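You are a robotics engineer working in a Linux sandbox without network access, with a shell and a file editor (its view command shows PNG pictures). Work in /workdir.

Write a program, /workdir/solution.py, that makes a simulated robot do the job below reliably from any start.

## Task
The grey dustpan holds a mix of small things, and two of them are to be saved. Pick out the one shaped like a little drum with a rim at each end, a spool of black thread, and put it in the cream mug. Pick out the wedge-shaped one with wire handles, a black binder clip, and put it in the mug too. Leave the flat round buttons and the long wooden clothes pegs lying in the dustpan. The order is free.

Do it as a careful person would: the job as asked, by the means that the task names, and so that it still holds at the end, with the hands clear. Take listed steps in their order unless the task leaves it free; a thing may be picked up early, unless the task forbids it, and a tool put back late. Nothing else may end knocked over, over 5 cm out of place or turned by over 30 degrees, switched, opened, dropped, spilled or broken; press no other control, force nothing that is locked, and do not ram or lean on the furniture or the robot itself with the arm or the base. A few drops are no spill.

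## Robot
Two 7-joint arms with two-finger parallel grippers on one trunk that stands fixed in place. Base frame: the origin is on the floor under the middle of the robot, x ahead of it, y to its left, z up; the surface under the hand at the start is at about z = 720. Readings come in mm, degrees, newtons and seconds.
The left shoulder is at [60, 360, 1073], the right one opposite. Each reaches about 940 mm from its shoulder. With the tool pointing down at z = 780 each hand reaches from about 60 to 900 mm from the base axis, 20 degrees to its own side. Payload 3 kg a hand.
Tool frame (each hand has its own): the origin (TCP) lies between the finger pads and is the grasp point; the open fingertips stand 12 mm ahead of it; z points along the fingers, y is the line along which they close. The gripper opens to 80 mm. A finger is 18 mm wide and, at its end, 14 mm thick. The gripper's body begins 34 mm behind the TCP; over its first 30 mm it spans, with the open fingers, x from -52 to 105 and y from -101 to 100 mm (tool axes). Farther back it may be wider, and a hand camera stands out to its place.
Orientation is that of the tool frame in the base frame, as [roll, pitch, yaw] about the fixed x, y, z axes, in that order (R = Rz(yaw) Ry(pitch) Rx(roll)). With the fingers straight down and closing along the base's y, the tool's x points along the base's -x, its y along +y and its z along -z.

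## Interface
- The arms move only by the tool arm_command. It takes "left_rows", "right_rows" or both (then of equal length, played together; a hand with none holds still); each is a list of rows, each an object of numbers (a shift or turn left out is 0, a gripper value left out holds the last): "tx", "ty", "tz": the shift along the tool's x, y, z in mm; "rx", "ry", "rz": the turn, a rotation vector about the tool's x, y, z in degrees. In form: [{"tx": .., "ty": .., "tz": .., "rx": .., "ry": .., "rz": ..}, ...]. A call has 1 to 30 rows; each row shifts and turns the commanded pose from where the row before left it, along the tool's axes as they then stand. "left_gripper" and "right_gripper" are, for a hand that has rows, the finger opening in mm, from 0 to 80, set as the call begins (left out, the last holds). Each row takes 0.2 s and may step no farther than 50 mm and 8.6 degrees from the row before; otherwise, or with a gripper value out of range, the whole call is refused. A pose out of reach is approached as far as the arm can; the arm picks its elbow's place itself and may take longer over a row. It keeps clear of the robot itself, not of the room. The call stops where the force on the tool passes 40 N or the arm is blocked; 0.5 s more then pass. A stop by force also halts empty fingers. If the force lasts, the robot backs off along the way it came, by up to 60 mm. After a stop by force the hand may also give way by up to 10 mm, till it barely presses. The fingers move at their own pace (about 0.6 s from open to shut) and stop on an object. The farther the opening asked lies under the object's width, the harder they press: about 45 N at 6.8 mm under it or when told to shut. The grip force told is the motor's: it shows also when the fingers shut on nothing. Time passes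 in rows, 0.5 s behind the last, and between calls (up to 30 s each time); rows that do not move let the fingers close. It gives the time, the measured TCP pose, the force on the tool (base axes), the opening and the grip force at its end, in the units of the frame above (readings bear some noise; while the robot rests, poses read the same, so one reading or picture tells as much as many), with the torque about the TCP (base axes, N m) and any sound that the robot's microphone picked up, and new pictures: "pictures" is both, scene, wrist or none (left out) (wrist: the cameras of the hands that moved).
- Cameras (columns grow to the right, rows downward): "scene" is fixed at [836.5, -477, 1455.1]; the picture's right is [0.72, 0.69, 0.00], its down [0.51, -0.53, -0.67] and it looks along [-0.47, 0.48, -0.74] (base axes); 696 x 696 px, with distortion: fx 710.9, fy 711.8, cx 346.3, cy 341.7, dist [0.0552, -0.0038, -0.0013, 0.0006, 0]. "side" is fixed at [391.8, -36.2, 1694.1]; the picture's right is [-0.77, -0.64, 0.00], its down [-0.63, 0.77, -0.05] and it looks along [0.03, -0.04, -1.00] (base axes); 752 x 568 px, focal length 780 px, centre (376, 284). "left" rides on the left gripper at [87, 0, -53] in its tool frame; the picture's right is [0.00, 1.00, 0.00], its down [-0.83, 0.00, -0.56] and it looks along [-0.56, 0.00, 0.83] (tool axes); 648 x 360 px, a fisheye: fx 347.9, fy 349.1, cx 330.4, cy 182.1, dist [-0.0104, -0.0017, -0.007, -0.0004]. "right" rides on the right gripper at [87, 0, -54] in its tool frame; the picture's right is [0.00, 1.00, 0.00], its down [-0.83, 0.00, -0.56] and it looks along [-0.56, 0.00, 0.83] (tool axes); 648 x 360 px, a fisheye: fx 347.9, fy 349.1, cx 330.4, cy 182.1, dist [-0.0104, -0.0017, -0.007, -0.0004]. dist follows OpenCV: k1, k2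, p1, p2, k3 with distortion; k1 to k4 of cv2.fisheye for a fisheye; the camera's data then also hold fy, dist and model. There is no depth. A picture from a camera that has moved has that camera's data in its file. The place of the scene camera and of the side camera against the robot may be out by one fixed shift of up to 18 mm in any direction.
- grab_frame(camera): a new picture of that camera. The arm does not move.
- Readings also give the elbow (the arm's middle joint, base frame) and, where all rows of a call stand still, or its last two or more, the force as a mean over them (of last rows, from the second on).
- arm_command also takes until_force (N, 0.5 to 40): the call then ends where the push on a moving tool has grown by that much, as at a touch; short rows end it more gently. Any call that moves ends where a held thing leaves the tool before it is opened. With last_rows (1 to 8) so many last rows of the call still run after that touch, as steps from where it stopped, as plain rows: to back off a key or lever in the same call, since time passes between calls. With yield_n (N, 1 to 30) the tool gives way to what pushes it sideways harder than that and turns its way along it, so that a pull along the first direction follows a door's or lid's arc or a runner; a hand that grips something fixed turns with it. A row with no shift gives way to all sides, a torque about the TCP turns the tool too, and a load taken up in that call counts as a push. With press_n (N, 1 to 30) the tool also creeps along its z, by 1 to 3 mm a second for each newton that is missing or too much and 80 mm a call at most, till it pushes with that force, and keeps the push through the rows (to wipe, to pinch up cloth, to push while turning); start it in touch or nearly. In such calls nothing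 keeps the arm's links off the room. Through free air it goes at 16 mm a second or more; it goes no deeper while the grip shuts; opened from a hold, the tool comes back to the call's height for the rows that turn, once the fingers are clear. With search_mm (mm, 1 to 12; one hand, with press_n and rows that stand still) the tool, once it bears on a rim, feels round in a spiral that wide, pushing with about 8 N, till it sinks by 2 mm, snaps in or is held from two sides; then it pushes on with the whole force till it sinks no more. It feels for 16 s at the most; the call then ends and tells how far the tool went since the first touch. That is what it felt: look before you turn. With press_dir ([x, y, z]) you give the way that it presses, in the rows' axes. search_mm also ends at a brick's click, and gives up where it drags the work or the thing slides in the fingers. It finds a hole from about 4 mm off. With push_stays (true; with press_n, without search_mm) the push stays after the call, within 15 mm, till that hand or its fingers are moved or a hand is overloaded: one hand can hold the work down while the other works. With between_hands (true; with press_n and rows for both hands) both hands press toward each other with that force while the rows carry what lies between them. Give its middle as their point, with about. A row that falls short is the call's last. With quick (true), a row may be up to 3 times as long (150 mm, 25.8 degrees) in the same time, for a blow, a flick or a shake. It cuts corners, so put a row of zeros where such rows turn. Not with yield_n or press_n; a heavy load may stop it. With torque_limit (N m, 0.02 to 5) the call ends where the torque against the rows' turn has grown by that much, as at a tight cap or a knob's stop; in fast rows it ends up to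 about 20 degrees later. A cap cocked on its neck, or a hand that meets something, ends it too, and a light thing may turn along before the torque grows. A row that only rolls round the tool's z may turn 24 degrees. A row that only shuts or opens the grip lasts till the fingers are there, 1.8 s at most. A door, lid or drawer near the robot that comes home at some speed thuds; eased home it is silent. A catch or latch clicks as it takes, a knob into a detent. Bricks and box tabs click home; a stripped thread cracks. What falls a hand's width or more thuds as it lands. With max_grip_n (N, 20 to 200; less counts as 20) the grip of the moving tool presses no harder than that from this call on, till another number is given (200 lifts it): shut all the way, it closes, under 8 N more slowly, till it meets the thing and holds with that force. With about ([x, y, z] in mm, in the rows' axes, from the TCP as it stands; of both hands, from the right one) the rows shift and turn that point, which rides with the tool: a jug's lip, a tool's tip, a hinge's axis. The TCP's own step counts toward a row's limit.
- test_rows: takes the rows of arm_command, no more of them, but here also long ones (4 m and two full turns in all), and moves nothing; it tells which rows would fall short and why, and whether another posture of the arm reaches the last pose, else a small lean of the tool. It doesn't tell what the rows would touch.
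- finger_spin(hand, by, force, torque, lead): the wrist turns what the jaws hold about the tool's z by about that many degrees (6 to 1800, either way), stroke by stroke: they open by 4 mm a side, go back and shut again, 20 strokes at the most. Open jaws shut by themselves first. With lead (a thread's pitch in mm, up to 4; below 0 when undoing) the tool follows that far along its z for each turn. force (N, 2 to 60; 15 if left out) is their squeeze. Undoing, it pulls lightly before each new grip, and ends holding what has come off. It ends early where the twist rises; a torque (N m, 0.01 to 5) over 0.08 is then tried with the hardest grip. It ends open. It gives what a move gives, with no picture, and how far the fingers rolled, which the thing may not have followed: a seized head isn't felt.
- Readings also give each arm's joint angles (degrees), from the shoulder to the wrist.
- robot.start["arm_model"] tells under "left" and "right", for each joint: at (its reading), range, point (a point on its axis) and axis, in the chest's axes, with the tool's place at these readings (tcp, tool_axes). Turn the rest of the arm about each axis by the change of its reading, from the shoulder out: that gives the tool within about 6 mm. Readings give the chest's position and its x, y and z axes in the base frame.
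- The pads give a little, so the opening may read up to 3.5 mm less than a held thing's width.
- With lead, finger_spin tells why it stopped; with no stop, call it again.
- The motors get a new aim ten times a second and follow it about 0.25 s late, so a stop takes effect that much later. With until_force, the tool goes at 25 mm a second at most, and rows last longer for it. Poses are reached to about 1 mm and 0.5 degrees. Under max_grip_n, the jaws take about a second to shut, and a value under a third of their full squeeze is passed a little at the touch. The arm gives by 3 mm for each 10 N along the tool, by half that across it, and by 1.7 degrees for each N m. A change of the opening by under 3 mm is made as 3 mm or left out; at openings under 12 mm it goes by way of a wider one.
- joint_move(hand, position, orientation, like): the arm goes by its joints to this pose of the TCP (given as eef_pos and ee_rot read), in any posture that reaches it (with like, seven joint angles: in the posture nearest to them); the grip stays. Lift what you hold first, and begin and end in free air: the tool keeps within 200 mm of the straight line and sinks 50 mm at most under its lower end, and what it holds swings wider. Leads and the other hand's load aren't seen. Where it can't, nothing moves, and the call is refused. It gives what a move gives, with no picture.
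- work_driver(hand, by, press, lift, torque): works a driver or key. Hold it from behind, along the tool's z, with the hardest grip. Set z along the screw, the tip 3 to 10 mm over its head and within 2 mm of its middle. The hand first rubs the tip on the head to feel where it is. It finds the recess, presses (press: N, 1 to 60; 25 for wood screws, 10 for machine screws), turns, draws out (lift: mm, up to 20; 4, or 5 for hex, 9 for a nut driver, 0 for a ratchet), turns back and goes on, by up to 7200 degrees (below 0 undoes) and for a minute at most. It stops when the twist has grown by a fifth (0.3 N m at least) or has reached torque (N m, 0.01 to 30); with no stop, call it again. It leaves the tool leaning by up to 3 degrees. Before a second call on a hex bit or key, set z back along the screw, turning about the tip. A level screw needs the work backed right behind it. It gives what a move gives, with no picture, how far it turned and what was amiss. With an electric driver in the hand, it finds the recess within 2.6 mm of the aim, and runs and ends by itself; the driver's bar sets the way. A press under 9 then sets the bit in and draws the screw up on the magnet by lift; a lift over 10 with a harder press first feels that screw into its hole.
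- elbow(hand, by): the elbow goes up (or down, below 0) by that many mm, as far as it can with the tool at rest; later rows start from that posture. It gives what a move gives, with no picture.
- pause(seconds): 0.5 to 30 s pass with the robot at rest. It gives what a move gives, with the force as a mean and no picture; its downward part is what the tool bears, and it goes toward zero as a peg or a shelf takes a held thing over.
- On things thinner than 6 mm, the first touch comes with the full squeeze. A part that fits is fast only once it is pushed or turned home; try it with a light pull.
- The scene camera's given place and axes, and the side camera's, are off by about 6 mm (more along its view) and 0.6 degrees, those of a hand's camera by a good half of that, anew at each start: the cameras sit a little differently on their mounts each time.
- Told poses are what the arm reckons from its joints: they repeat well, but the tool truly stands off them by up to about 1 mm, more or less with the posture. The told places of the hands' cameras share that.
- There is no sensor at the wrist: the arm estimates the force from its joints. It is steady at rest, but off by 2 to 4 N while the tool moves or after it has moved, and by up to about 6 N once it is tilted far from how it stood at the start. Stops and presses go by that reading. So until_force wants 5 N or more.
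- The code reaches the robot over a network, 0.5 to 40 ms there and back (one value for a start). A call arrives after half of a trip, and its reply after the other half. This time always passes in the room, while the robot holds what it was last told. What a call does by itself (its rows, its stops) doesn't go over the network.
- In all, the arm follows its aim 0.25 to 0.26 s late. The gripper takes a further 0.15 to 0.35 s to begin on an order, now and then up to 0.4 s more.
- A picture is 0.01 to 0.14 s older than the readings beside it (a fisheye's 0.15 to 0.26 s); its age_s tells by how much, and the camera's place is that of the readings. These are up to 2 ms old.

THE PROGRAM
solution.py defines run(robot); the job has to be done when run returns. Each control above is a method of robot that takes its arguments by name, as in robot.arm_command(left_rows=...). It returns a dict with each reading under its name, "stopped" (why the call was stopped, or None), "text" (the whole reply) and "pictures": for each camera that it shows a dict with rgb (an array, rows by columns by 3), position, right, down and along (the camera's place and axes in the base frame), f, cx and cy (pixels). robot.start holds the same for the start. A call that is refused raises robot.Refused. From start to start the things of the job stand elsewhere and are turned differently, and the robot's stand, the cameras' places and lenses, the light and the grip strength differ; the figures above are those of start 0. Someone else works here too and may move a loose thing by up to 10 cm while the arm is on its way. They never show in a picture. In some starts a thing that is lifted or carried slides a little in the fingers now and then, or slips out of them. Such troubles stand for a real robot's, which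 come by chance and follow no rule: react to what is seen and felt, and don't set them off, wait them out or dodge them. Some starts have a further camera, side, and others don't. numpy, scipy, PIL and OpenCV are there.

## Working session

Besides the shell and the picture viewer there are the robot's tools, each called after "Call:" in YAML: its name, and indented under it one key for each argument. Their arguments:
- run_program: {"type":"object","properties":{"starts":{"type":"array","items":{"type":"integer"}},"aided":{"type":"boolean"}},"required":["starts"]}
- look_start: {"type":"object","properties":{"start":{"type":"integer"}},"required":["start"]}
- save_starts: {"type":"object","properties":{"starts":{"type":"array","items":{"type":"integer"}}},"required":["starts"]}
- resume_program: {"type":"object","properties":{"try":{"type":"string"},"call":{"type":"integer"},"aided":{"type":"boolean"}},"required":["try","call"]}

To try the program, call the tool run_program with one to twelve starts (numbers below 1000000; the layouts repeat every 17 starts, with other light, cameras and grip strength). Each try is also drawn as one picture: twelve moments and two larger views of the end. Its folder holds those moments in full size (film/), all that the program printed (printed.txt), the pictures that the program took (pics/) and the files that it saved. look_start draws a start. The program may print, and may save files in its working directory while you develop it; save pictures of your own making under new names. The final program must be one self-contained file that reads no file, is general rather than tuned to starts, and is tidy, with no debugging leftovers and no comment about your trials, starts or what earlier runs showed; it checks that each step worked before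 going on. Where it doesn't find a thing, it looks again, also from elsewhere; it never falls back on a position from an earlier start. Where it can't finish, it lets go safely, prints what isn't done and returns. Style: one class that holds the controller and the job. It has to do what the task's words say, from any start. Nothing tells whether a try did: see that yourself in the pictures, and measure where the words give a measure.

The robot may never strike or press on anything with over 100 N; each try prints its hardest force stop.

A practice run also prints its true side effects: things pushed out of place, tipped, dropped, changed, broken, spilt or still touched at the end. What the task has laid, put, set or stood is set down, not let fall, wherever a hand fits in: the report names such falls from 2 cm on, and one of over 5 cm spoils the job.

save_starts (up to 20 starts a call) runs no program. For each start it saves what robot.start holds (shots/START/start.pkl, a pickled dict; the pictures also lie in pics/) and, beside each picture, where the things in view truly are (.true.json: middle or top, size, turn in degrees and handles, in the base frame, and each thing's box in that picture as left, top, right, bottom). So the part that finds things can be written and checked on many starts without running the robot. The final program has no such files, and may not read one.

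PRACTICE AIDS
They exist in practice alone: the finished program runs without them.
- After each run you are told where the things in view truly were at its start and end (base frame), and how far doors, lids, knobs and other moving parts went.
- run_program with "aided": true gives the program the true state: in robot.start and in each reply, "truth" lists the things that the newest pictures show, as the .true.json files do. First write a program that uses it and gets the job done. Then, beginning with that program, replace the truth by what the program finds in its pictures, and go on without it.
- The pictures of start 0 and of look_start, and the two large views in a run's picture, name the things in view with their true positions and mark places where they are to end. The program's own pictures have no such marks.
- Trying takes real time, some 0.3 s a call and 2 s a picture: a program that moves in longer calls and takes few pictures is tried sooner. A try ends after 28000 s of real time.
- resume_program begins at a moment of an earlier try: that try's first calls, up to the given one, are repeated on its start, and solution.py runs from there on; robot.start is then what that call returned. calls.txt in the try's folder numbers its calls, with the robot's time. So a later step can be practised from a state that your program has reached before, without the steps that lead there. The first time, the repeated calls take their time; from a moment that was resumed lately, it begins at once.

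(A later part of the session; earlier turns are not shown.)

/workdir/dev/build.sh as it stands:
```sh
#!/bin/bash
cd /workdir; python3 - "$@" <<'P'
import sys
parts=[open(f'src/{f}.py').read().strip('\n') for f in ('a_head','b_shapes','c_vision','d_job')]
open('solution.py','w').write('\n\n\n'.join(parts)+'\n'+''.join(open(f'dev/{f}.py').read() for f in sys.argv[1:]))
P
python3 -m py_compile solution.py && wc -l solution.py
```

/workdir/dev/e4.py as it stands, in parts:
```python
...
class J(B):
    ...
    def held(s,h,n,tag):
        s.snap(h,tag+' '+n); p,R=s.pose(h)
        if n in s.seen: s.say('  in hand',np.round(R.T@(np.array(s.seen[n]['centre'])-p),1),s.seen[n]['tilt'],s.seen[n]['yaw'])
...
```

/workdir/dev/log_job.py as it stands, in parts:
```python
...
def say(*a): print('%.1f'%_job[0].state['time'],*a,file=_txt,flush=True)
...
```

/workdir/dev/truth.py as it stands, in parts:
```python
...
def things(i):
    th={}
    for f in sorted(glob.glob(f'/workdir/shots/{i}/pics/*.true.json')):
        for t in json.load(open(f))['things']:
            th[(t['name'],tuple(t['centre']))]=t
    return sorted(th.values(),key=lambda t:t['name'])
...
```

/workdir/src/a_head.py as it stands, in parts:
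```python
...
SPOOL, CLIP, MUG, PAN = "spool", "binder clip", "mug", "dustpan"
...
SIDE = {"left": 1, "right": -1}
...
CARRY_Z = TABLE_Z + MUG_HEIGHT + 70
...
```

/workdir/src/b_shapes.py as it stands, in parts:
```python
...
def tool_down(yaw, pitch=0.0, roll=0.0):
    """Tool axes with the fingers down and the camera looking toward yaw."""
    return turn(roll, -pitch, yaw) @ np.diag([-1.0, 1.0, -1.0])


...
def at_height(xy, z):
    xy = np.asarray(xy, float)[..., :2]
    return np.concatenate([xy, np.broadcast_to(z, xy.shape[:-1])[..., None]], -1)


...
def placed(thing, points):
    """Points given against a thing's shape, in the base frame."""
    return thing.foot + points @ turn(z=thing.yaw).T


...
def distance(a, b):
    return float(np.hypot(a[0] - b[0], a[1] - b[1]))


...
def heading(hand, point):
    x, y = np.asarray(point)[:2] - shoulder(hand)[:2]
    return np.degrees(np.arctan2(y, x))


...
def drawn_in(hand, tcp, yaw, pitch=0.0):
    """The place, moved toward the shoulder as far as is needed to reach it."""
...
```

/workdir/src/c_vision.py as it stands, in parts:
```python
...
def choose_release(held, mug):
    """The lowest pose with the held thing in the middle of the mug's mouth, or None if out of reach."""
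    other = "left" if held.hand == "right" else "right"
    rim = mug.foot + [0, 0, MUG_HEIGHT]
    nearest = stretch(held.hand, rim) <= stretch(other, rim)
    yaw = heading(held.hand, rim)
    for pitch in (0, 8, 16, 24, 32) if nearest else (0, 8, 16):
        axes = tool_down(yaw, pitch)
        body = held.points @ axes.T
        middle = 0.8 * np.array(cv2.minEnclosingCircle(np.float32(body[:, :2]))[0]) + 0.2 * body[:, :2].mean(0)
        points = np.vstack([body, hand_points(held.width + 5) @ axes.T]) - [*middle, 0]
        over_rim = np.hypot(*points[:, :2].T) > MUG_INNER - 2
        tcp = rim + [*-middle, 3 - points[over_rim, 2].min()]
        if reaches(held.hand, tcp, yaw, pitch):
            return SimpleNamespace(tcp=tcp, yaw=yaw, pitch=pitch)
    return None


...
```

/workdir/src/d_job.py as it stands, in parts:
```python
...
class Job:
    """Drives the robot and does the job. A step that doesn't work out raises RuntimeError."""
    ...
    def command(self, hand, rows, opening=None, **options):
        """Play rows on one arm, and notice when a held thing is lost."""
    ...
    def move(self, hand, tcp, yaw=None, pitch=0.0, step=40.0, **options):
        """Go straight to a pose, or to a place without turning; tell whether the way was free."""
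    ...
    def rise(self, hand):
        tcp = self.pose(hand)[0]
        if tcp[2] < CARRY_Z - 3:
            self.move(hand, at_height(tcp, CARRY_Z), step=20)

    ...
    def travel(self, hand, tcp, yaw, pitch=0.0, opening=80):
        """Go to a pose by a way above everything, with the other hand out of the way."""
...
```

Call:
run_program:
  starts: [12,13,14,15]
  aided: true

```text
start 12: the program ran to its end; ended at 153 s after 64 calls; force stops 0; side effects: none; picture: runs/009_start12/film.png
truly, at the start (base frame, mm): thread spool middle [590.0, 10.0, 745.0], turned 90.0 degrees; mug middle [679.0, -245.0, 767.0], turned 53.0 degrees; binder clip middle [650.0, 90.0, 732.0], turned 90.0 degrees; marker pen middle [400.0, -340.0, 729.0], turned 102.0 degrees; tape dispenser middle [390.0, -150.0, 756.0], turned 82.0 degrees; button middle [570.0, -40.0, 726.0], turned 90.0 degrees; clothes peg middle [660.0, -30.0, 728.0], turned 90.0 degrees; clothes peg middle [580.0, 131.0, 729.0], turned 90.0 degrees; button middle [580.0, 80.0, 726.0], turned 90.0 degrees; button middle [650.0, 30.0, 725.0], turned 90.0 degrees
truly, at the end (base frame, mm): thread spool middle [651.0, -265.0, 754.0], turned 49.0 degrees; mug middle [679.0, -245.0, 767.0], turned 53.0 degrees; binder clip middle [669.0, -268.0, 735.0], turned 115.0 degrees; marker pen middle [400.0, -340.0, 729.0], turned 102.0 degrees; tape dispenser middle [390.0, -150.0, 756.0], turned 82.0 degrees
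truly, parts that move: M pouch zip slider slides from 191 (shut) to 0 (open) mm: 0 at the start, 0 to 0 on the way, 0 at the end; M pouch zip pull turns from 0 (shut) to 175 (open) degrees: -0 at the start, -0 to -0 on the way, -0 at the end; L pouch zip pull turns from 0 (shut) to 175 (open) degrees: -0 at the start, -0 to -0 on the way, -0 at the end; L pouch zip slider slides from 191 (shut) to 0 (open) mm: 0 at the start, 0 to 0 on the way, 0 at the end
Trying again: the mug has moved.
The spool and the binder clip are in the mug.
time 153 pictures 24 cpu 32

start 13: the program ran to its end; ended at 207 s after 80 calls; force stops 0; side effects: none; picture: runs/009_start13/film.png
truly, at the start (base frame, mm): thread spool middle [590.0, 110.0, 745.0], turned 90.0 degrees; mug middle [738.0, -144.0, 767.0], turned -58.0 degrees; binder clip middle [650.0, 190.0, 732.0], turned 90.0 degrees; clothes peg middle [580.0, 231.0, 729.0], turned 90.0 degrees; button middle [580.0, 180.0, 726.0], turned 90.0 degrees; dustpan middle [658.0, 150.0, 752.0], turned -180.0 degrees; button middle [650.0, 130.0, 725.0], turned 90.0 degrees; clothes peg middle [660.0, 70.0, 728.0], turned 90.0 degrees; marker pen middle [400.0, -240.0, 729.0], turned 102.0 degrees; button middle [570.0, 60.0, 726.0], turned 90.0 degrees
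truly, at the end (base frame, mm): thread spool middle [746.0, -120.0, 755.0], turned 40.0 degrees; mug middle [738.0, -144.0, 767.0], turned -58.0 degrees; binder clip middle [732.0, -127.0, 735.0], turned -69.0 degrees; marker pen middle [400.0, -240.0, 729.0], turned 102.0 degrees; clothes peg middle [580.0, 231.0, 729.0], turned 90.0 degrees
truly, parts that move: M pouch zip pull turns from 0 (shut) to 175 (open) degrees: -0 at the start, -0 to -0 on the way, -0 at the end; M pouch zip slider slides from 191 (shut) to 0 (open) mm: 0 at the start, 0 to 0 on the way, 0 at the end; L pouch zip pull turns from 0 (shut) to 175 (open) degrees: -0 at the start, -0 to -0 on the way, -0 at the end; L pouch zip slider slides from 191 (shut) to 0 (open) mm: 0 at the start, 0 to 0 on the way, 0 at the end
The spool and the binder clip are in the mug.
time 207 pictures 26 cpu 34

start 14: the program ran to its end; ended at 133 s after 53 calls; force stops 0; side effects: none; picture: runs/009_start14/film.png
truly, at the start (base frame, mm): thread spool middle [590.0, 110.0, 745.0], turned 90.0 degrees; mug middle [605.0, -155.0, 767.0], turned 102.0 degrees; binder clip middle [650.0, 190.0, 732.0], turned 90.0 degrees; clothes peg middle [580.0, 231.0, 729.0], turned 90.0 degrees; button middle [580.0, 180.0, 726.0], turned 90.0 degrees; marker pen middle [400.0, -240.0, 729.0], turned 102.0 degrees; tape dispenser middle [390.0, -50.0, 756.0], turned 82.0 degrees; dustpan middle [658.0, 150.0, 752.0], turned 180.0 degrees; button middle [570.0, 60.0, 726.0], turned 90.0 degrees; button middle [650.0, 130.0, 725.0], turned 90.0 degrees; clothes peg middle [660.0, 70.0, 728.0], turned 90.0 degrees
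truly, at the end (base frame, mm): thread spool middle [599.0, -165.0, 741.0], turned -41.0 degrees; mug middle [606.0, -156.0, 767.0], turned 102.0 degrees; binder clip middle [611.0, -175.0, 735.0], turned 42.0 degrees; marker pen middle [400.0, -240.0, 729.0], turned 102.0 degrees; clothes peg middle [580.0, 231.0, 729.0], turned 90.0 degrees
truly, parts that move: M pouch zip pull turns from 0 (shut) to 175 (open) degrees: -0 at the start, -0 to -0 on the way, -0 at the end; M pouch zip slider slides from 191 (shut) to 0 (open) mm: 0 at the start, 0 to 0 on the way, 0 at the end; L pouch zip pull turns from 0 (shut) to 175 (open) degrees: -0 at the start, -0 to -0 on the way, -0 at the end; L pouch zip slider slides from 191 (shut) to 0 (open) mm: 0 at the start, 0 to 0 on the way, 0 at the end
The spool and the binder clip are in the mug.
time 133 pictures 18 cpu 23

start 15: the program ran to its end; ended at 127 s after 51 calls; force stops 0; side effects: none; picture: runs/009_start15/film.png
truly, at the start (base frame, mm): thread spool middle [590.0, 10.0, 745.0], turned 90.0 degrees; mug middle [738.0, -180.0, 767.0], turned 30.0 degrees; binder clip middle [650.0, 90.0, 732.0], turned 90.0 degrees; clothes peg middle [580.0, 131.0, 729.0], turned 90.0 degrees; button middle [580.0, 80.0, 726.0], turned 90.0 degrees; dustpan middle [658.0, 50.0, 752.0], turned -180.0 degrees; button middle [650.0, 30.0, 725.0], turned 90.0 degrees; clothes peg middle [660.0, -30.0, 728.0], turned 90.0 degrees; marker pen middle [400.0, -340.0, 729.0], turned 102.0 degrees; button middle [570.0, -40.0, 726.0], turned 90.0 degrees; tape dispenser middle [390.0, -150.0, 756.0], turned 82.0 degrees
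truly, at the end (base frame, mm): thread spool middle [709.0, -201.0, 753.0], turned 42.0 degrees; mug middle [738.0, -180.0, 767.0], turned 30.0 degrees; binder clip middle [724.0, -187.0, 735.0], turned 123.0 degrees; marker pen middle [400.0, -340.0, 729.0], turned 102.0 degrees; tape dispenser middle [390.0, -150.0, 756.0], turned 82.0 degrees
truly, parts that move: M pouch zip pull turns from 0 (shut) to 175 (open) degrees: -0 at the start, -0 to -0 on the way, -0 at the end; M pouch zip slider slides from 191 (shut) to 0 (open) mm: 0 at the start, 0 to 0 on the way, 0 at the end; L pouch zip pull turns from 0 (shut) to 175 (open) degrees: -0 at the start, -0 to -0 on the way, -0 at the end; L pouch zip slider slides from 191 (shut) to 0 (open) mm: 0 at the start, 0 to 0 on the way, 0 at the end
The spool and the binder clip are in the mug.
time 128 pictures 18 cpu 24
```

```bash
cd /workdir/runs && grep -hE "mug_content|recheck|grip|release|STOP|OFF" 009_start1[24]/log.txt | cut -c1-170; grep -h mug_content 009_start1[35]/log.txt; cp ../solution.py ../dev/sol_009.py
```

```text
56.6   recheck view 7 binder clip0 [664.3  89.4 723.5] yaw 0 score 0.61 -> binder clip0 [662.9  90.6 723.5] yaw 1 score 0.39 
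62.3 grip 0 31.0 43.8
65.0   choose_release {'tcp': [681.1, -258.3, 830.0], 'yaw': 9.3, 'pitch': 0} (0.0s)
68.5   recheck view 8 mug0 [ 667.3 -260.5  720. ] yaw 55 score 0.66 -> mug0 [ 666.7 -258.8  720. ] yaw 53 score 0.64 
71.9   recheck view 9 mug0 [ 666.7 -258.8  720. ] yaw 53 score 0.64 -> mug0 [ 667.6 -259.   720. ] yaw 47 score 0.66 
74.3 grip 38.0 37.8 0.0
78.2   recheck view 10 mug0 [ 667.6 -259.   720. ] yaw 47 score 0.66 -> mug0 [ 666.2 -259.1  720. ] yaw 53 score 0.68 
78.2   mug_content view 10 {'spool': 0, 'binder clip': 588} (0.0s)
97.9   recheck view 14 spool0 [589.3   9.7 723.5] yaw 0 score 0.75 -> spool0 [589.8   9.8 723.5] yaw 0 score 0.73 
103.5 grip 0 16.6 43.6
106.0   choose_release {'tcp': [666.2, -259.1, 804.0], 'yaw': 9.4, 'pitch': 0} (0.0s)
109.1   recheck view 15 mug0 [ 666.2 -259.1  720. ] yaw 53 score 0.68 -> mug0 [ 666.7 -258.9  720. ] yaw 53 score 0.65 
113.6   recheck view 16 mug0 [ 666.7 -258.9  720. ] yaw 53 score 0.65 -> None 0.00
132.8   choose_release {'tcp': [667.0, -260.4, 804.0], 'yaw': 9.3, 'pitch': 0} (0.0s)
139.0   recheck view 21 mug0 [ 667.  -260.4  720. ] yaw 54 score 0.60 -> mug0 [ 667.5 -258.8  720. ] yaw 52 score 0.64 
143.6   recheck view 22 mug0 [ 667.5 -258.8  720. ] yaw 52 score 0.64 -> KEPT 0.00
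145.9 grip 33 32.0 0.0
150.1   recheck view 23 mug0 [ 667.5 -258.8  720. ] yaw 52 score 0.64 -> mug0 [ 666.5 -259.4  720. ] yaw 53 score 0.70 
150.1   mug_content view 23 {'spool': 635, 'binder clip': 445} (0.0s)
61.1   recheck view 7 binder clip0 [666.3 190.1 723.5] yaw 0 score 0.64 -> binder clip0 [665.6 190.2 723.5] yaw 0 score 0.45 
66.7 grip 0 31.3 36.3
69.4   choose_release {'tcp': [619.2, -183.0, 830.0], 'yaw': -44.2, 'pitch': 0} (0.0s)
73.1   recheck view 8 mug0 [ 609.2 -173.2  720. ] yaw 103 score 0.70 -> mug0 [ 609.8 -173.4  720. ] yaw 102 score 0.68 
76.7   recheck view 9 mug0 [ 609.8 -173.4  720. ] yaw 102 score 0.68 -> mug0 [ 609.6 -173.4  720. ] yaw 101 score 0.66 
78.9 grip 38.3 38.1 0.0
88.4   recheck view 10 mug0 [ 609.6 -173.4  720. ] yaw 101 score 0.66 -> mug0 [ 608.5 -173.7  720. ] yaw 102 score 0.69 
88.4   mug_content view 10 {'spool': 0, 'binder clip': 729} (0.0s)
108.0   recheck view 14 spool0 [590.  110.2 723.5] yaw 0 score 0.75 -> spool0 [590.1 110.2 723.5] yaw 0 score 0.75 
113.5 grip 0 16.7 36.3
116.0   choose_release {'tcp': [608.5, -173.7, 804.0], 'yaw': 18.8, 'pitch': 0} (0.0s)
119.1   recheck view 15 mug0 [ 608.5 -173.7  720. ] yaw 102 score 0.69 -> mug0 [ 608.9 -173.   720. ] yaw 102 score 0.65 
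123.7   recheck view 16 mug0 [ 608.9 -173.   720. ] yaw 102 score 0.65 -> mug0 [ 610.6 -172.4  720. ] yaw 102 score 0.60 
126.0 grip 33 31.6 0.0
130.0   recheck view 17 mug0 [ 610.6 -172.4  720. ] yaw 102 score 0.60 -> mug0 [ 608.7 -173.6  720. ] yaw 101 score 0.70 
130.0   mug_content view 17 {'spool': 279, 'binder clip': 660} (0.0s)
160.4   mug_content view 18 {'spool': 0, 'binder clip': 143} (0.0s)
202.6   mug_content view 25 {'spool': 717, 'binder clip': 149} (0.0s)
80.4   mug_content view 10 {'spool': 0, 'binder clip': 385} (0.0s)
122.7   mug_content view 17 {'spool': 613, 'binder clip': 398} (0.0s)
```

View /workdir/runs/009_start14/film.png

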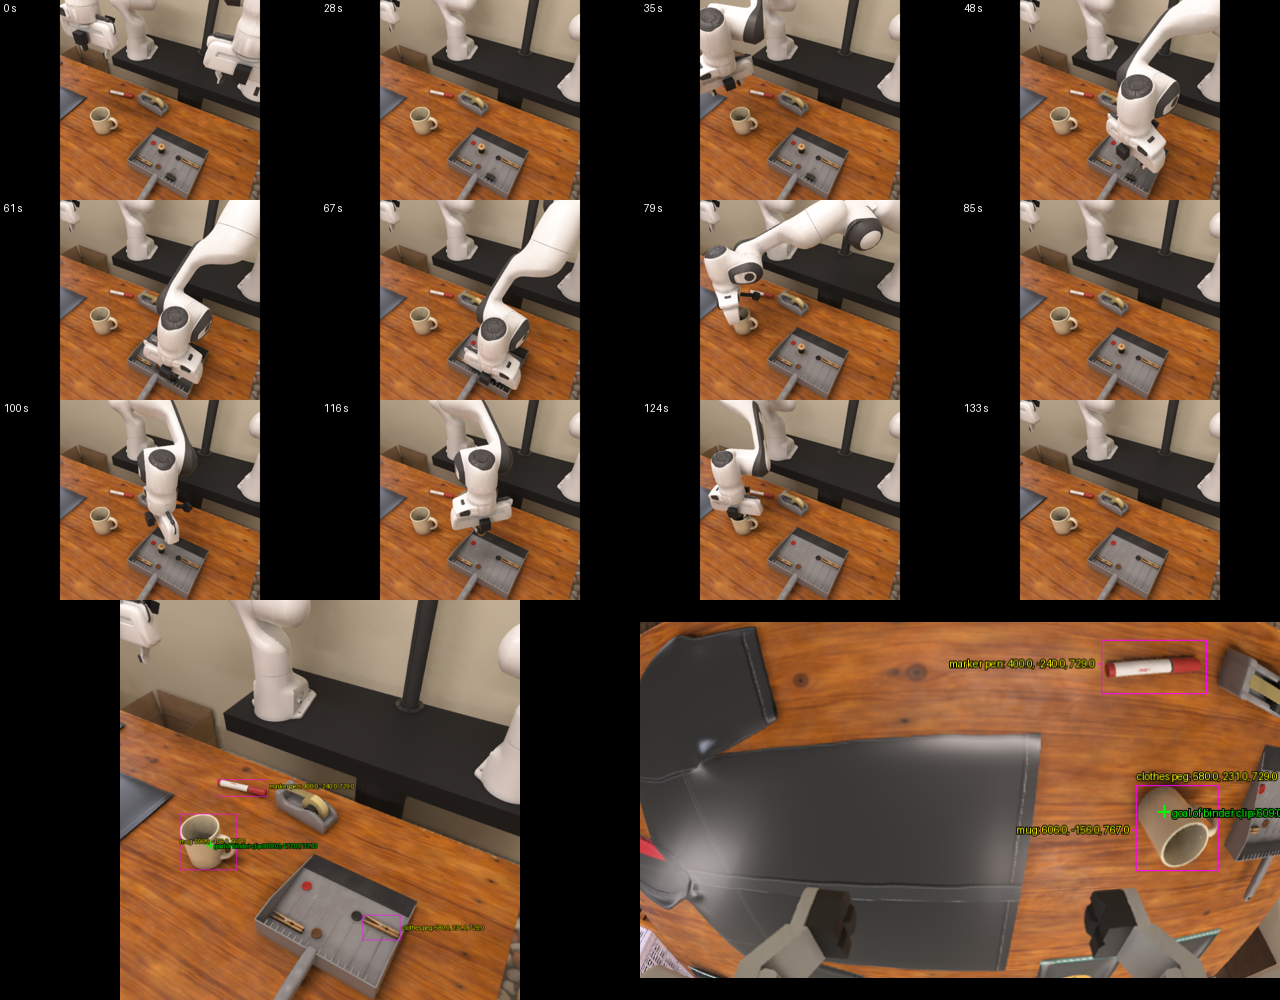

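```bash
cd /workdir && python3 - <<'P'
def sub(p,a,b):
    s=open(p).read(); assert s.count(a)==1,(p,a,s.count(a)); open(p,'w').write(s.replace(a,b))
sub('src/c_vision.py','tcp = rim + [*-middle, 3 - points[over_rim, 2].min()]','tcp = rim + [*-middle, max(0, 3 - points[over_rim, 2].min())]')
P
cat > dev/stress.py <<'P'

# ================= dev only: drop things in awkward places
_print=print
def print(*a,**k): say('PRINT',*a); _notes.append(' '.join(map(str,a)).replace('Trying again: ',''))
_notes=[]; _eps=[]
DROPS={CLIP:6,SPOOL:4}
ATTEMPTS=34
class Stress(LogJob):
    def __init__(s,robot):
        super().__init__(robot); s.n={CLIP:0,SPOOL:0}; s.truth={}
        s.rng=np.random.default_rng(int(abs(robot.start['left_eef_pos'][0]*1000+time.time()))%2**31)
    def look(s,hand):
        v=super().look(hand)
        for t in s.reply.get('truth') or []: s.truth[t['name']]=t
        return v
    def pick(s,name):
        t=s.truth.get('thread spool' if name==SPOOL else name)
        if t: say('TRUTH',name,t['centre'],'yaw',t['yaw'],'tilt',t.get('tilt'),t['foot_top_z'])
        return super().pick(name)
    def deliver(s):
        name,hand=s.held.name,s.held.hand
        if s.n[name]>=DROPS[name]: return super().deliver()
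        s.n[name]+=1; r=s.rng; pan=s.things[PAN]; mode=r.choice(['pan','wall','corner','lip','table'],p=[.3,.25,.15,.1,.2])
        sg=r.choice([-1,1])
        if mode=='pan': p=[r.uniform(-50,70),r.uniform(-90,90)]
        elif mode=='wall': p=[r.uniform(-20,70),sg*r.uniform(88,100)] if r.random()<.5 else [r.uniform(62,76),r.uniform(-90,90)]
        elif mode=='corner': p=[r.uniform(60,76),sg*r.uniform(85,100)]
        elif mode=='lip': p=[r.uniform(-105,-65),r.uniform(-90,90)]
        p=placed(pan,np.array([*p,0])) if mode!='table' else pan.foot+(s.things[MUG].foot-pan.foot)*r.uniform(.5,.72)+[r.uniform(-40,40),0,0]
        z=885 if mode=='table' or (mode=='pan' and r.random()<.7) else 815 if name==SPOOL else 795
        if distance(p,s.things[MUG].foot)<190: z=885
        yaw=heading(hand,p)+r.uniform(-100,60)*SIDE[hand]; pitch=r.choice([0,-25]) if z==885 else 0
        mid=(s.held.points@tool_down(yaw,pitch).T); mid=(mid.max(0)+mid.min(0))/2
        tcp=drawn_in(hand,at_height(p-mid,z),yaw,pitch)
        s.travel(hand,at_height(tcp,CARRY_Z),yaw,pitch); s.move(hand,tcp,step=15)
        say('DROP',name,s.n[name],mode,np.round(tcp),pitch); _notes.append('| %s:'%mode)
        s.held=None; s.last_place=tcp; s.failed=[]; s.command(hand,[{}]*8,50); s.rise(hand)
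    def run(s):
        try: Job.run(s)
        finally:
            pickle.dump(_log,open('log.pkl','wb')); _print('time %.0f pictures %d cpu %.0f'%(s.state['time'],len(_log),time.process_time()),s.n,len(_notes))
            open('notes.txt','w').write('\n'.join(_notes))
def run(robot): Stress(robot).run()
P
dev/build.sh log_job stress
```

```text
1063 solution.py
```

Call:
run_program:
  starts: [16,1,3,5,6,8]
  aided: true

```text
start 16: the program crashed; ended at 3 s after 1 calls; force stops 0; side effects: none; picture: runs/010_start16/film.png
truly, at the start (base frame, mm): thread spool middle [590.0, 110.0, 745.0], turned 90.0 degrees; mug middle [638.0, -209.0, 767.0], turned -171.0 degrees; binder clip middle [650.0, 190.0, 732.0], turned 90.0 degrees; clothes peg middle [580.0, 231.0, 729.0], turned 90.0 degrees; marker pen middle [400.0, -240.0, 729.0], turned 102.0 degrees; button middle [580.0, 180.0, 726.0], turned 90.0 degrees; dustpan middle [658.0, 150.0, 752.0], turned 180.0 degrees; tape dispenser middle [390.0, -50.0, 756.0], turned 82.0 degrees; button middle [570.0, 60.0, 726.0], turned 90.0 degrees; clothes peg middle [660.0, 70.0, 728.0], turned 90.0 degrees; button middle [650.0, 130.0, 725.0], turned 90.0 degrees
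truly, at the end (base frame, mm): thread spool middle [590.0, 110.0, 745.0], turned 90.0 degrees; mug middle [638.0, -209.0, 767.0], turned -171.0 degrees; binder clip middle [650.0, 190.0, 732.0], turned 90.0 degrees; clothes peg middle [580.0, 231.0, 729.0], turned 90.0 degrees; button middle [580.0, 180.0, 726.0], turned 90.0 degrees; marker pen middle [400.0, -240.0, 729.0], turned 102.0 degrees; dustpan middle [658.0, 150.0, 752.0], turned 180.0 degrees; button middle [650.0, 130.0, 725.0], turned 90.0 degrees; button middle [570.0, 60.0, 726.0], turned 90.0 degrees
.py", line 966, in say
    def say(*a): print('%.1f'%_job[0].state['time'],*a,file=_txt,flush=True)
                 ~~~~~^^^^^^^^^^^^^^^^^^^^^^^^^^^^^^^^^^^^^^^^^^^^^^^^^^^^^^
  File "solution.py", line 1024, in print
    def print(*a,**k): say('PRINT',*a); _notes.append(' '.join(map(str,a)).replace('Trying again: ',''))
                       ~~~^^^^^^^^^^^^
  File "solution.py", line 966, in say
    def say(*a): print('%.1f'%_job[0].state['time'],*a,file=_txt,flush=True)
                 ~~~~~^^^^^^^^^^^^^^^^^^^^^^^^^^^^^^^^^^^^^^^^^^^^^^^^^^^^^^
  File "solution.py", line 1024, in print
    def print(*a,**k): say('PRINT',*a); _notes.append(' '.join(map(str,a)).replace('Trying again: ',''))
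                       ~~~^^^^^^^^^^^^
  File "solution.py", line 966, in say
    def say(*a): print('%.1f'%_job[0].state['time'],*a,file=_txt,flush=True)
                 ~~~~~^^^^^^^^^^^^^^^^^^^^^^^^^^^^^^^^^^^^^^^^^^^^^^^^^^^^^^
  File "solution.py", line 1024, in print
    def print(*a,**k): say('PRINT',*a); _notes.append(' '.join(map(str,a)).replace('Trying again: ',''))
                       ~~~^^^^^^^^^^^^
  File "solution.py", line 966, in say
    def say(*a): print('%.1f'%_job[0].state['time'],*a,file=_txt,flush=True)
                 ~~~~~^^^^^^^^^^^^^^^^^^^^^^^^^^^^^^^^^^^^^^^^^^^^^^^^^^^^^^
  File "solution.py", line 1024, in print
    def print(*a,**k): say('PRINT',*a); _notes.append(' '.join(map(str,a)).replace('Trying again: ',''))
                       ~~~^^^^^^^^^^^^
  File "solution.py", line 966, in say
    def say(*a): print('%.1f'%_job[0].state['time'],*a,file=_txt,flush=True)
                 ~~~~~^^^^^^^^^^^^^^^^^^^^^^^^^^^^^^^^^^^^^^^^^^^^^^^^^^^^^^
  File "solution.py", line 1024, in print
    def print(*a,**k): say('PRINT',*a); _notes.append(' '.join(map(str,a)).replace('Trying again: ',''))
                       ~~~^^^^^^^^^^^^
  File "solution.py", line 966, in say
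    def say(*a): print('%.1f'%_job[0].state['time'],*a,file=_txt,flush=True)
                 ~~~~~^^^^^^^^^^^^^^^^^^^^^^^^^^^^^^^^^^^^^^^^^^^^^^^^^^^^^^
  File "solution.py", line 1024, in print
    def print(*a,**k): say('PRINT',*a); _notes.append(' '.join(map(str,a)).replace('Trying again: ',''))
                       ~~~^^^^^^^^^^^^
  File "solution.py", line 966, in say
    def say(*a): print('%.1f'%_job[0].state['time'],*a,file=_txt,flush=True)
                 ~~~~~^^^^^^^^^^^^^^^^^^^^^^^^^^^^^^^^^^^^^^^^^^^^^^^^^^^^^^
RecursionError: maximum recursion depth exceeded

start 1: the program crashed; ended at 3 s after 1 calls; force stops 0; side effects: none; picture: runs/010_start1/film.png
truly, at the start (base frame, mm): thread spool middle [590.0, 60.0, 745.0], turned 90.0 degrees; mug middle [614.0, -165.0, 767.0], turned -150.0 degrees; binder clip middle [650.0, 140.0, 732.0], turned 90.0 degrees; clothes peg middle [580.0, 181.0, 729.0], turned 90.0 degrees; button middle [580.0, 130.0, 726.0], turned 90.0 degrees; dustpan middle [658.0, 100.0, 752.0], turned -180.0 degrees; marker pen middle [400.0, -290.0, 729.0], turned 102.0 degrees; tape dispenser middle [390.0, -100.0, 756.0], turned 82.0 degrees; button middle [650.0, 80.0, 725.0], turned 90.0 degrees; button middle [570.0, 10.0, 726.0], turned 90.0 degrees; clothes peg middle [660.0, 20.0, 728.0], turned 90.0 degrees
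truly, at the end (base frame, mm): thread spool middle [590.0, 60.0, 745.0], turned 90.0 degrees; mug middle [614.0, -165.0, 767.0], turned -150.0 degrees; binder clip middle [650.0, 140.0, 732.0], turned 90.0 degrees; clothes peg middle [580.0, 181.0, 729.0], turned 90.0 degrees; button middle [580.0, 130.0, 726.0], turned 90.0 degrees; dustpan middle [658.0, 100.0, 752.0], turned -180.0 degrees; button middle [650.0, 80.0, 725.0], turned 90.0 degrees; marker pen middle [400.0, -290.0, 729.0], turned 102.0 degrees; button middle [570.0, 10.0, 726.0], turned 90.0 degrees; clothes peg middle [660.0, 20.0, 728.0], turned 90.0 degrees; tape dispenser middle [390.0, -100.0, 756.0], turned 82.0 degrees
.py", line 966, in say
    def say(*a): print('%.1f'%_job[0].state['time'],*a,file=_txt,flush=True)
                 ~~~~~^^^^^^^^^^^^^^^^^^^^^^^^^^^^^^^^^^^^^^^^^^^^^^^^^^^^^^
  File "solution.py", line 1024, in print
    def print(*a,**k): say('PRINT',*a); _notes.append(' '.join(map(str,a)).replace('Trying again: ',''))
                       ~~~^^^^^^^^^^^^
  File "solution.py", line 966, in say
    def say(*a): print('%.1f'%_job[0].state['time'],*a,file=_txt,flush=True)
                 ~~~~~^^^^^^^^^^^^^^^^^^^^^^^^^^^^^^^^^^^^^^^^^^^^^^^^^^^^^^
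  File "solution.py", line 1024, in print
    def print(*a,**k): say('PRINT',*a); _notes.append(' '.join(map(str,a)).replace('Trying again: ',''))
                       ~~~^^^^^^^^^^^^
  File "solution.py", line 966, in say
    def say(*a): print('%.1f'%_job[0].state['time'],*a,file=_txt,flush=True)
                 ~~~~~^^^^^^^^^^^^^^^^^^^^^^^^^^^^^^^^^^^^^^^^^^^^^^^^^^^^^^
  File "solution.py", line 1024, in print
    def print(*a,**k): say('PRINT',*a); _notes.append(' '.join(map(str,a)).replace('Trying again: ',''))
                       ~~~^^^^^^^^^^^^
  File "solution.py", line 966, in say
    def say(*a): print('%.1f'%_job[0].state['time'],*a,file=_txt,flush=True)
                 ~~~~~^^^^^^^^^^^^^^^^^^^^^^^^^^^^^^^^^^^^^^^^^^^^^^^^^^^^^^
  File "solution.py", line 1024, in print
    def print(*a,**k): say('PRINT',*a); _notes.append(' '.join(map(str,a)).replace('Trying again: ',''))
                       ~~~^^^^^^^^^^^^
  File "solution.py", line 966, in say
    def say(*a): print('%.1f'%_job[0].state['time'],*a,file=_txt,flush=True)
                 ~~~~~^^^^^^^^^^^^^^^^^^^^^^^^^^^^^^^^^^^^^^^^^^^^^^^^^^^^^^
  File "solution.py", line 1024, in print
    def print(*a,**k): say('PRINT',*a); _notes.append(' '.join(map(str,a)).replace('Trying again: ',''))
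                       ~~~^^^^^^^^^^^^
  File "solution.py", line 966, in say
    def say(*a): print('%.1f'%_job[0].state['time'],*a,file=_txt,flush=True)
                 ~~~~~^^^^^^^^^^^^^^^^^^^^^^^^^^^^^^^^^^^^^^^^^^^^^^^^^^^^^^
  File "solution.py", line 1024, in print
    def print(*a,**k): say('PRINT',*a); _notes.append(' '.join(map(str,a)).replace('Trying again: ',''))
                       ~~~^^^^^^^^^^^^
  File "solution.py", line 966, in say
    def say(*a): print('%.1f'%_job[0].state['time'],*a,file=_txt,flush=True)
                 ~~~~~^^^^^^^^^^^^^^^^^^^^^^^^^^^^^^^^^^^^^^^^^^^^^^^^^^^^^^
RecursionError: maximum recursion depth exceeded

start 3: the program crashed; ended at 3 s after 1 calls; force stops 0; side effects: none; picture: runs/010_start3/film.png
truly, at the start (base frame, mm): thread spool middle [590.0, 110.0, 745.0], turned 90.0 degrees; mug middle [690.0, -229.0, 767.0], turned -143.0 degrees; binder clip middle [650.0, 190.0, 732.0], turned 90.0 degrees; clothes peg middle [580.0, 231.0, 729.0], turned 90.0 degrees; button middle [580.0, 180.0, 726.0], turned 90.0 degrees; dustpan middle [658.0, 150.0, 752.0], turned -180.0 degrees; button middle [650.0, 130.0, 725.0], turned 90.0 degrees; button middle [570.0, 60.0, 726.0], turned 90.0 degrees; clothes peg middle [660.0, 70.0, 728.0], turned 90.0 degrees; tape dispenser middle [390.0, -50.0, 756.0], turned 82.0 degrees; marker pen middle [400.0, -240.0, 729.0], turned 102.0 degrees
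truly, at the end (base frame, mm): thread spool middle [590.0, 110.0, 745.0], turned 90.0 degrees; mug middle [690.0, -229.0, 767.0], turned -143.0 degrees; binder clip middle [650.0, 190.0, 732.0], turned 90.0 degrees; clothes peg middle [580.0, 231.0, 729.0], turned 90.0 degrees; button middle [580.0, 180.0, 726.0], turned 90.0 degrees; dustpan middle [658.0, 150.0, 752.0], turned -180.0 degrees; button middle [650.0, 130.0, 725.0], turned 90.0 degrees; button middle [570.0, 60.0, 726.0], turned 90.0 degrees; clothes peg middle [660.0, 70.0, 728.0], turned 90.0 degrees; marker pen middle [400.0, -240.0, 729.0], turned 102.0 degrees; tape dispenser middle [390.0, -50.0, 756.0], turned 82.0 degrees
.py", line 966, in say
    def say(*a): print('%.1f'%_job[0].state['time'],*a,file=_txt,flush=True)
                 ~~~~~^^^^^^^^^^^^^^^^^^^^^^^^^^^^^^^^^^^^^^^^^^^^^^^^^^^^^^
  File "solution.py", line 1024, in print
    def print(*a,**k): say('PRINT',*a); _notes.append(' '.join(map(str,a)).replace('Trying again: ',''))
                       ~~~^^^^^^^^^^^^
  File "solution.py", line 966, in say
    def say(*a): print('%.1f'%_job[0].state['time'],*a,file=_txt,flush=True)
                 ~~~~~^^^^^^^^^^^^^^^^^^^^^^^^^^^^^^^^^^^^^^^^^^^^^^^^^^^^^^
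  File "solution.py", line 1024, in print
    def print(*a,**k): say('PRINT',*a); _notes.append(' '.join(map(str,a)).replace('Trying again: ',''))
                       ~~~^^^^^^^^^^^^
  File "solution.py", line 966, in say
    def say(*a): print('%.1f'%_job[0].state['time'],*a,file=_txt,flush=True)
                 ~~~~~^^^^^^^^^^^^^^^^^^^^^^^^^^^^^^^^^^^^^^^^^^^^^^^^^^^^^^
  File "solution.py", line 1024, in print
    def print(*a,**k): say('PRINT',*a); _notes.append(' '.join(map(str,a)).replace('Trying again: ',''))
                       ~~~^^^^^^^^^^^^
  File "solution.py", line 966, in say
    def say(*a): print('%.1f'%_job[0].state['time'],*a,file=_txt,flush=True)
                 ~~~~~^^^^^^^^^^^^^^^^^^^^^^^^^^^^^^^^^^^^^^^^^^^^^^^^^^^^^^
  File "solution.py", line 1024, in print
    def print(*a,**k): say('PRINT',*a); _notes.append(' '.join(map(str,a)).replace('Trying again: ',''))
                       ~~~^^^^^^^^^^^^
  File "solution.py", line 966, in say
    def say(*a): print('%.1f'%_job[0].state['time'],*a,file=_txt,flush=True)
                 ~~~~~^^^^^^^^^^^^^^^^^^^^^^^^^^^^^^^^^^^^^^^^^^^^^^^^^^^^^^
  File "solution.py", line 1024, in print
    def print(*a,**k): say('PRINT',*a); _notes.append(' '.join(map(str,a)).replace('Trying again: ',''))
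                       ~~~^^^^^^^^^^^^
  File "solution.py", line 966, in say
    def say(*a): print('%.1f'%_job[0].state['time'],*a,file=_txt,flush=True)
                 ~~~~~^^^^^^^^^^^^^^^^^^^^^^^^^^^^^^^^^^^^^^^^^^^^^^^^^^^^^^
  File "solution.py", line 1024, in print
    def print(*a,**k): say('PRINT',*a); _notes.append(' '.join(map(str,a)).replace('Trying again: ',''))
                       ~~~^^^^^^^^^^^^
  File "solution.py", line 966, in say
    def say(*a): print('%.1f'%_job[0].state['time'],*a,file=_txt,flush=True)
                 ~~~~~^^^^^^^^^^^^^^^^^^^^^^^^^^^^^^^^^^^^^^^^^^^^^^^^^^^^^^
RecursionError: maximum recursion depth exceeded

start 5: the program crashed; ended at 3 s after 1 calls; force stops 0; side effects: none; picture: runs/010_start5/film.png
truly, at the start (base frame, mm): thread spool middle [590.0, 60.0, 745.0], turned 90.0 degrees; mug middle [554.0, -229.0, 767.0], turned 141.0 degrees; binder clip middle [650.0, 140.0, 732.0], turned 90.0 degrees; clothes peg middle [580.0, 181.0, 729.0], turned 90.0 degrees; button middle [580.0, 130.0, 726.0], turned 90.0 degrees; dustpan middle [658.0, 100.0, 752.0], turned -180.0 degrees; marker pen middle [400.0, -290.0, 729.0], turned 102.0 degrees
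truly, at the end (base frame, mm): thread spool middle [590.0, 60.0, 745.0], turned 90.0 degrees; mug middle [554.0, -229.0, 767.0], turned 141.0 degrees; binder clip middle [650.0, 140.0, 732.0], turned 90.0 degrees; marker pen middle [400.0, -290.0, 729.0], turned 102.0 degrees; clothes peg middle [580.0, 181.0, 729.0], turned 90.0 degrees; button middle [580.0, 130.0, 726.0], turned 90.0 degrees; dustpan middle [658.0, 100.0, 752.0], turned -180.0 degrees
.py", line 966, in say
    def say(*a): print('%.1f'%_job[0].state['time'],*a,file=_txt,flush=True)
                 ~~~~~^^^^^^^^^^^^^^^^^^^^^^^^^^^^^^^^^^^^^^^^^^^^^^^^^^^^^^
  File "solution.py", line 1024, in print
    def print(*a,**k): say('PRINT',*a); _notes.append(' '.join(map(str,a)).replace('Trying again: ',''))
                       ~~~^^^^^^^^^^^^
  File "solution.py", line 966, in say
    def say(*a): print('%.1f'%_job[0].state['time'],*a,file=_txt,flush=True)
                 ~~~~~^^^^^^^^^^^^^^^^^^^^^^^^^^^^^^^^^^^^^^^^^^^^^^^^^^^^^^
  File "solution.py", line 1024, in print
    def print(*a,**k): say('PRINT',*a); _notes.append(' '.join(map(str,a)).replace('Trying again: ',''))
                       ~~~^^^^^^^^^^^^
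  File "solution.py", line 966, in say
    def say(*a): print('%.1f'%_job[0].state['time'],*a,file=_txt,flush=True)
                 ~~~~~^^^^^^^^^^^^^^^^^^^^^^^^^^^^^^^^^^^^^^^^^^^^^^^^^^^^^^
  File "solution.py", line 1024, in print
    def print(*a,**k): say('PRINT',*a); _notes.append(' '.join(map(str,a)).replace('Trying again: ',''))
                       ~~~^^^^^^^^^^^^
  File "solution.py", line 966, in say
    def say(*a): print('%.1f'%_job[0].state['time'],*a,file=_txt,flush=True)
                 ~~~~~^^^^^^^^^^^^^^^^^^^^^^^^^^^^^^^^^^^^^^^^^^^^^^^^^^^^^^
  File "solution.py", line 1024, in print
    def print(*a,**k): say('PRINT',*a); _notes.append(' '.join(map(str,a)).replace('Trying again: ',''))
                       ~~~^^^^^^^^^^^^
  File "solution.py", line 966, in say
    def say(*a): print('%.1f'%_job[0].state['time'],*a,file=_txt,flush=True)
                 ~~~~~^^^^^^^^^^^^^^^^^^^^^^^^^^^^^^^^^^^^^^^^^^^^^^^^^^^^^^
  File "solution.py", line 1024, in print
    def print(*a,**k): say('PRINT',*a); _notes.append(' '.join(map(str,a)).replace('Trying again: ',''))
                       ~~~^^^^^^^^^^^^
  File "solution.py", line 966, in say
    def say(*a): print('%.1f'%_job[0].state['time'],*a,file=_txt,flush=True)
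                 ~~~~~^^^^^^^^^^^^^^^^^^^^^^^^^^^^^^^^^^^^^^^^^^^^^^^^^^^^^^
  File "solution.py", line 1024, in print
    def print(*a,**k): say('PRINT',*a); _notes.append(' '.join(map(str,a)).replace('Trying again: ',''))
                       ~~~^^^^^^^^^^^^
  File "solution.py", line 966, in say
    def say(*a): print('%.1f'%_job[0].state['time'],*a,file=_txt,flush=True)
                 ~~~~~^^^^^^^^^^^^^^^^^^^^^^^^^^^^^^^^^^^^^^^^^^^^^^^^^^^^^^
RecursionError: maximum recursion depth exceeded

start 6: the program crashed; ended at 3 s after 1 calls; force stops 0; side effects: none; picture: runs/010_start6/film.png
truly, at the start (base frame, mm): thread spool middle [540.0, 60.0, 745.0], turned 90.0 degrees; mug middle [600.0, -212.0, 767.0], turned 5.0 degrees; binder clip middle [600.0, 140.0, 732.0], turned 90.0 degrees; clothes peg middle [530.0, 181.0, 729.0], turned 90.0 degrees; button middle [530.0, 130.0, 726.0], turned 90.0 degrees; dustpan middle [608.0, 100.0, 752.0], turned -180.0 degrees; button middle [600.0, 80.0, 725.0], turned 90.0 degrees; clothes peg middle [610.0, 20.0, 728.0], turned 90.0 degrees; button middle [520.0, 10.0, 726.0], turned 90.0 degrees; marker pen middle [350.0, -290.0, 729.0], turned 102.0 degrees
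truly, at the end (base frame, mm): thread spool middle [540.0, 60.0, 745.0], turned 90.0 degrees; mug middle [600.0, -212.0, 767.0], turned 5.0 degrees; binder clip middle [600.0, 140.0, 732.0], turned 90.0 degrees; clothes peg middle [530.0, 181.0, 729.0], turned 90.0 degrees; button middle [530.0, 130.0, 726.0], turned 90.0 degrees; dustpan middle [608.0, 100.0, 752.0], turned -180.0 degrees; button middle [600.0, 80.0, 725.0], turned 90.0 degrees; clothes peg middle [610.0, 20.0, 728.0], turned 90.0 degrees; button middle [520.0, 10.0, 726.0], turned 90.0 degrees; marker pen middle [350.0, -290.0, 729.0], turned 102.0 degrees
.py", line 966, in say
    def say(*a): print('%.1f'%_job[0].state['time'],*a,file=_txt,flush=True)
                 ~~~~~^^^^^^^^^^^^^^^^^^^^^^^^^^^^^^^^^^^^^^^^^^^^^^^^^^^^^^
  File "solution.py", line 1024, in print
    def print(*a,**k): say('PRINT',*a); _notes.append(' '.join(map(str,a)).replace('Trying again: ',''))
                       ~~~^^^^^^^^^^^^
  File "solution.py", line 966, in say
    def say(*a): print('%.1f'%_job[0].state['time'],*a,file=_txt,flush=True)
                 ~~~~~^^^^^^^^^^^^^^^^^^^^^^^^^^^^^^^^^^^^^^^^^^^^^^^^^^^^^^
  File "solution.py", line 1024, in print
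    def print(*a,**k): say('PRINT',*a); _notes.append(' '.join(map(str,a)).replace('Trying again: ',''))
                       ~~~^^^^^^^^^^^^
  File "solution.py", line 966, in say
    def say(*a): print('%.1f'%_job[0].state['time'],*a,file=_txt,flush=True)
                 ~~~~~^^^^^^^^^^^^^^^^^^^^^^^^^^^^^^^^^^^^^^^^^^^^^^^^^^^^^^
  File "solution.py", line 1024, in print
    def print(*a,**k): say('PRINT',*a); _notes.append(' '.join(map(str,a)).replace('Trying again: ',''))
                       ~~~^^^^^^^^^^^^
  File "solution.py", line 966, in say
    def say(*a): print('%.1f'%_job[0].state['time'],*a,file=_txt,flush=True)
                 ~~~~~^^^^^^^^^^^^^^^^^^^^^^^^^^^^^^^^^^^^^^^^^^^^^^^^^^^^^^
  File "solution.py", line 1024, in print
    def print(*a,**k): say('PRINT',*a); _notes.append(' '.join(map(str,a)).replace('Trying again: ',''))
                       ~~~^^^^^^^^^^^^
  File "solution.py", line 966, in say
    def say(*a): print('%.1f'%_job[0].state['time'],*a,file=_txt,flush=True)
                 ~~~~~^^^^^^^^^^^^^^^^^^^^^^^^^^^^^^^^^^^^^^^^^^^^^^^^^^^^^^
  File "solution.py", line 1024, in print
    def print(*a,**k): say('PRINT',*a); _notes.append(' '.join(map(str,a)).replace('Trying again: ',''))
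                       ~~~^^^^^^^^^^^^
  File "solution.py", line 966, in say
    def say(*a): print('%.1f'%_job[0].state['time'],*a,file=_txt,flush=True)
                 ~~~~~^^^^^^^^^^^^^^^^^^^^^^^^^^^^^^^^^^^^^^^^^^^^^^^^^^^^^^
  File "solution.py", line 1024, in print
    def print(*a,**k): say('PRINT',*a); _notes.append(' '.join(map(str,a)).replace('Trying again: ',''))
                       ~~~^^^^^^^^^^^^
  File "solution.py", line 966, in say
    def say(*a): print('%.1f'%_job[0].state['time'],*a,file=_txt,flush=True)
                 ~~~~~^^^^^^^^^^^^^^^^^^^^^^^^^^^^^^^^^^^^^^^^^^^^^^^^^^^^^^
RecursionError: maximum recursion depth exceeded

start 8: the program crashed; ended at 2 s after 1 calls; force stops 0; side effects: none; picture: runs/010_start8/film.png
truly, at the start (base frame, mm): thread spool middle [540.0, 60.0, 745.0], turned 90.0 degrees; mug middle [612.0, -240.0, 767.0], turned -1.0 degrees; binder clip middle [600.0, 140.0, 732.0], turned 90.0 degrees; clothes peg middle [530.0, 181.0, 729.0], turned 90.0 degrees; button middle [530.0, 130.0, 726.0], turned 90.0 degrees; marker pen middle [350.0, -290.0, 729.0], turned 102.0 degrees; dustpan middle [608.0, 100.0, 752.0], turned 180.0 degrees; tape dispenser middle [340.0, -100.0, 756.0], turned 82.0 degrees; button middle [600.0, 80.0, 725.0], turned 90.0 degrees; button middle [520.0, 10.0, 726.0], turned 90.0 degrees; clothes peg middle [610.0, 20.0, 728.0], turned 90.0 degrees
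truly, at the end (base frame, mm): thread spool middle [540.0, 60.0, 745.0], turned 90.0 degrees; mug middle [612.0, -240.0, 767.0], turned -1.0 degrees; binder clip middle [600.0, 140.0, 732.0], turned 90.0 degrees; clothes peg middle [530.0, 181.0, 729.0], turned 90.0 degrees; button middle [530.0, 130.0, 726.0], turned 90.0 degrees; dustpan middle [608.0, 100.0, 752.0], turned 180.0 degrees; button middle [600.0, 80.0, 725.0], turned 90.0 degrees; marker pen middle [350.0, -290.0, 729.0], turned 102.0 degrees; button middle [520.0, 10.0, 726.0], turned 90.0 degrees; clothes peg middle [610.0, 20.0, 728.0], turned 90.0 degrees
.py", line 966, in say
    def say(*a): print('%.1f'%_job[0].state['time'],*a,file=_txt,flush=True)
                 ~~~~~^^^^^^^^^^^^^^^^^^^^^^^^^^^^^^^^^^^^^^^^^^^^^^^^^^^^^^
  File "solution.py", line 1024, in print
    def print(*a,**k): say('PRINT',*a); _notes.append(' '.join(map(str,a)).replace('Trying again: ',''))
                       ~~~^^^^^^^^^^^^
  File "solution.py", line 966, in say
    def say(*a): print('%.1f'%_job[0].state['time'],*a,file=_txt,flush=True)
                 ~~~~~^^^^^^^^^^^^^^^^^^^^^^^^^^^^^^^^^^^^^^^^^^^^^^^^^^^^^^
  File "solution.py", line 1024, in print
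    def print(*a,**k): say('PRINT',*a); _notes.append(' '.join(map(str,a)).replace('Trying again: ',''))
                       ~~~^^^^^^^^^^^^
  File "solution.py", line 966, in say
    def say(*a): print('%.1f'%_job[0].state['time'],*a,file=_txt,flush=True)
                 ~~~~~^^^^^^^^^^^^^^^^^^^^^^^^^^^^^^^^^^^^^^^^^^^^^^^^^^^^^^
  File "solution.py", line 1024, in print
    def print(*a,**k): say('PRINT',*a); _notes.append(' '.join(map(str,a)).replace('Trying again: ',''))
                       ~~~^^^^^^^^^^^^
  File "solution.py", line 966, in say
    def say(*a): print('%.1f'%_job[0].state['time'],*a,file=_txt,flush=True)
                 ~~~~~^^^^^^^^^^^^^^^^^^^^^^^^^^^^^^^^^^^^^^^^^^^^^^^^^^^^^^
  File "solution.py", line 1024, in print
    def print(*a,**k): say('PRINT',*a); _notes.append(' '.join(map(str,a)).replace('Trying again: ',''))
                       ~~~^^^^^^^^^^^^
  File "solution.py", line 966, in say
    def say(*a): print('%.1f'%_job[0].state['time'],*a,file=_txt,flush=True)
                 ~~~~~^^^^^^^^^^^^^^^^^^^^^^^^^^^^^^^^^^^^^^^^^^^^^^^^^^^^^^
  File "solution.py", line 1024, in print
    def print(*a,**k): say('PRINT',*a); _notes.append(' '.join(map(str,a)).replace('Trying again: ',''))
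                       ~~~^^^^^^^^^^^^
  File "solution.py", line 966, in say
    def say(*a): print('%.1f'%_job[0].state['time'],*a,file=_txt,flush=True)
                 ~~~~~^^^^^^^^^^^^^^^^^^^^^^^^^^^^^^^^^^^^^^^^^^^^^^^^^^^^^^
  File "solution.py", line 1024, in print
    def print(*a,**k): say('PRINT',*a); _notes.append(' '.join(map(str,a)).replace('Trying again: ',''))
                       ~~~^^^^^^^^^^^^
  File "solution.py", line 966, in say
    def say(*a): print('%.1f'%_job[0].state['time'],*a,file=_txt,flush=True)
                 ~~~~~^^^^^^^^^^^^^^^^^^^^^^^^^^^^^^^^^^^^^^^^^^^^^^^^^^^^^^
RecursionError: maximum recursion depth exceeded
```

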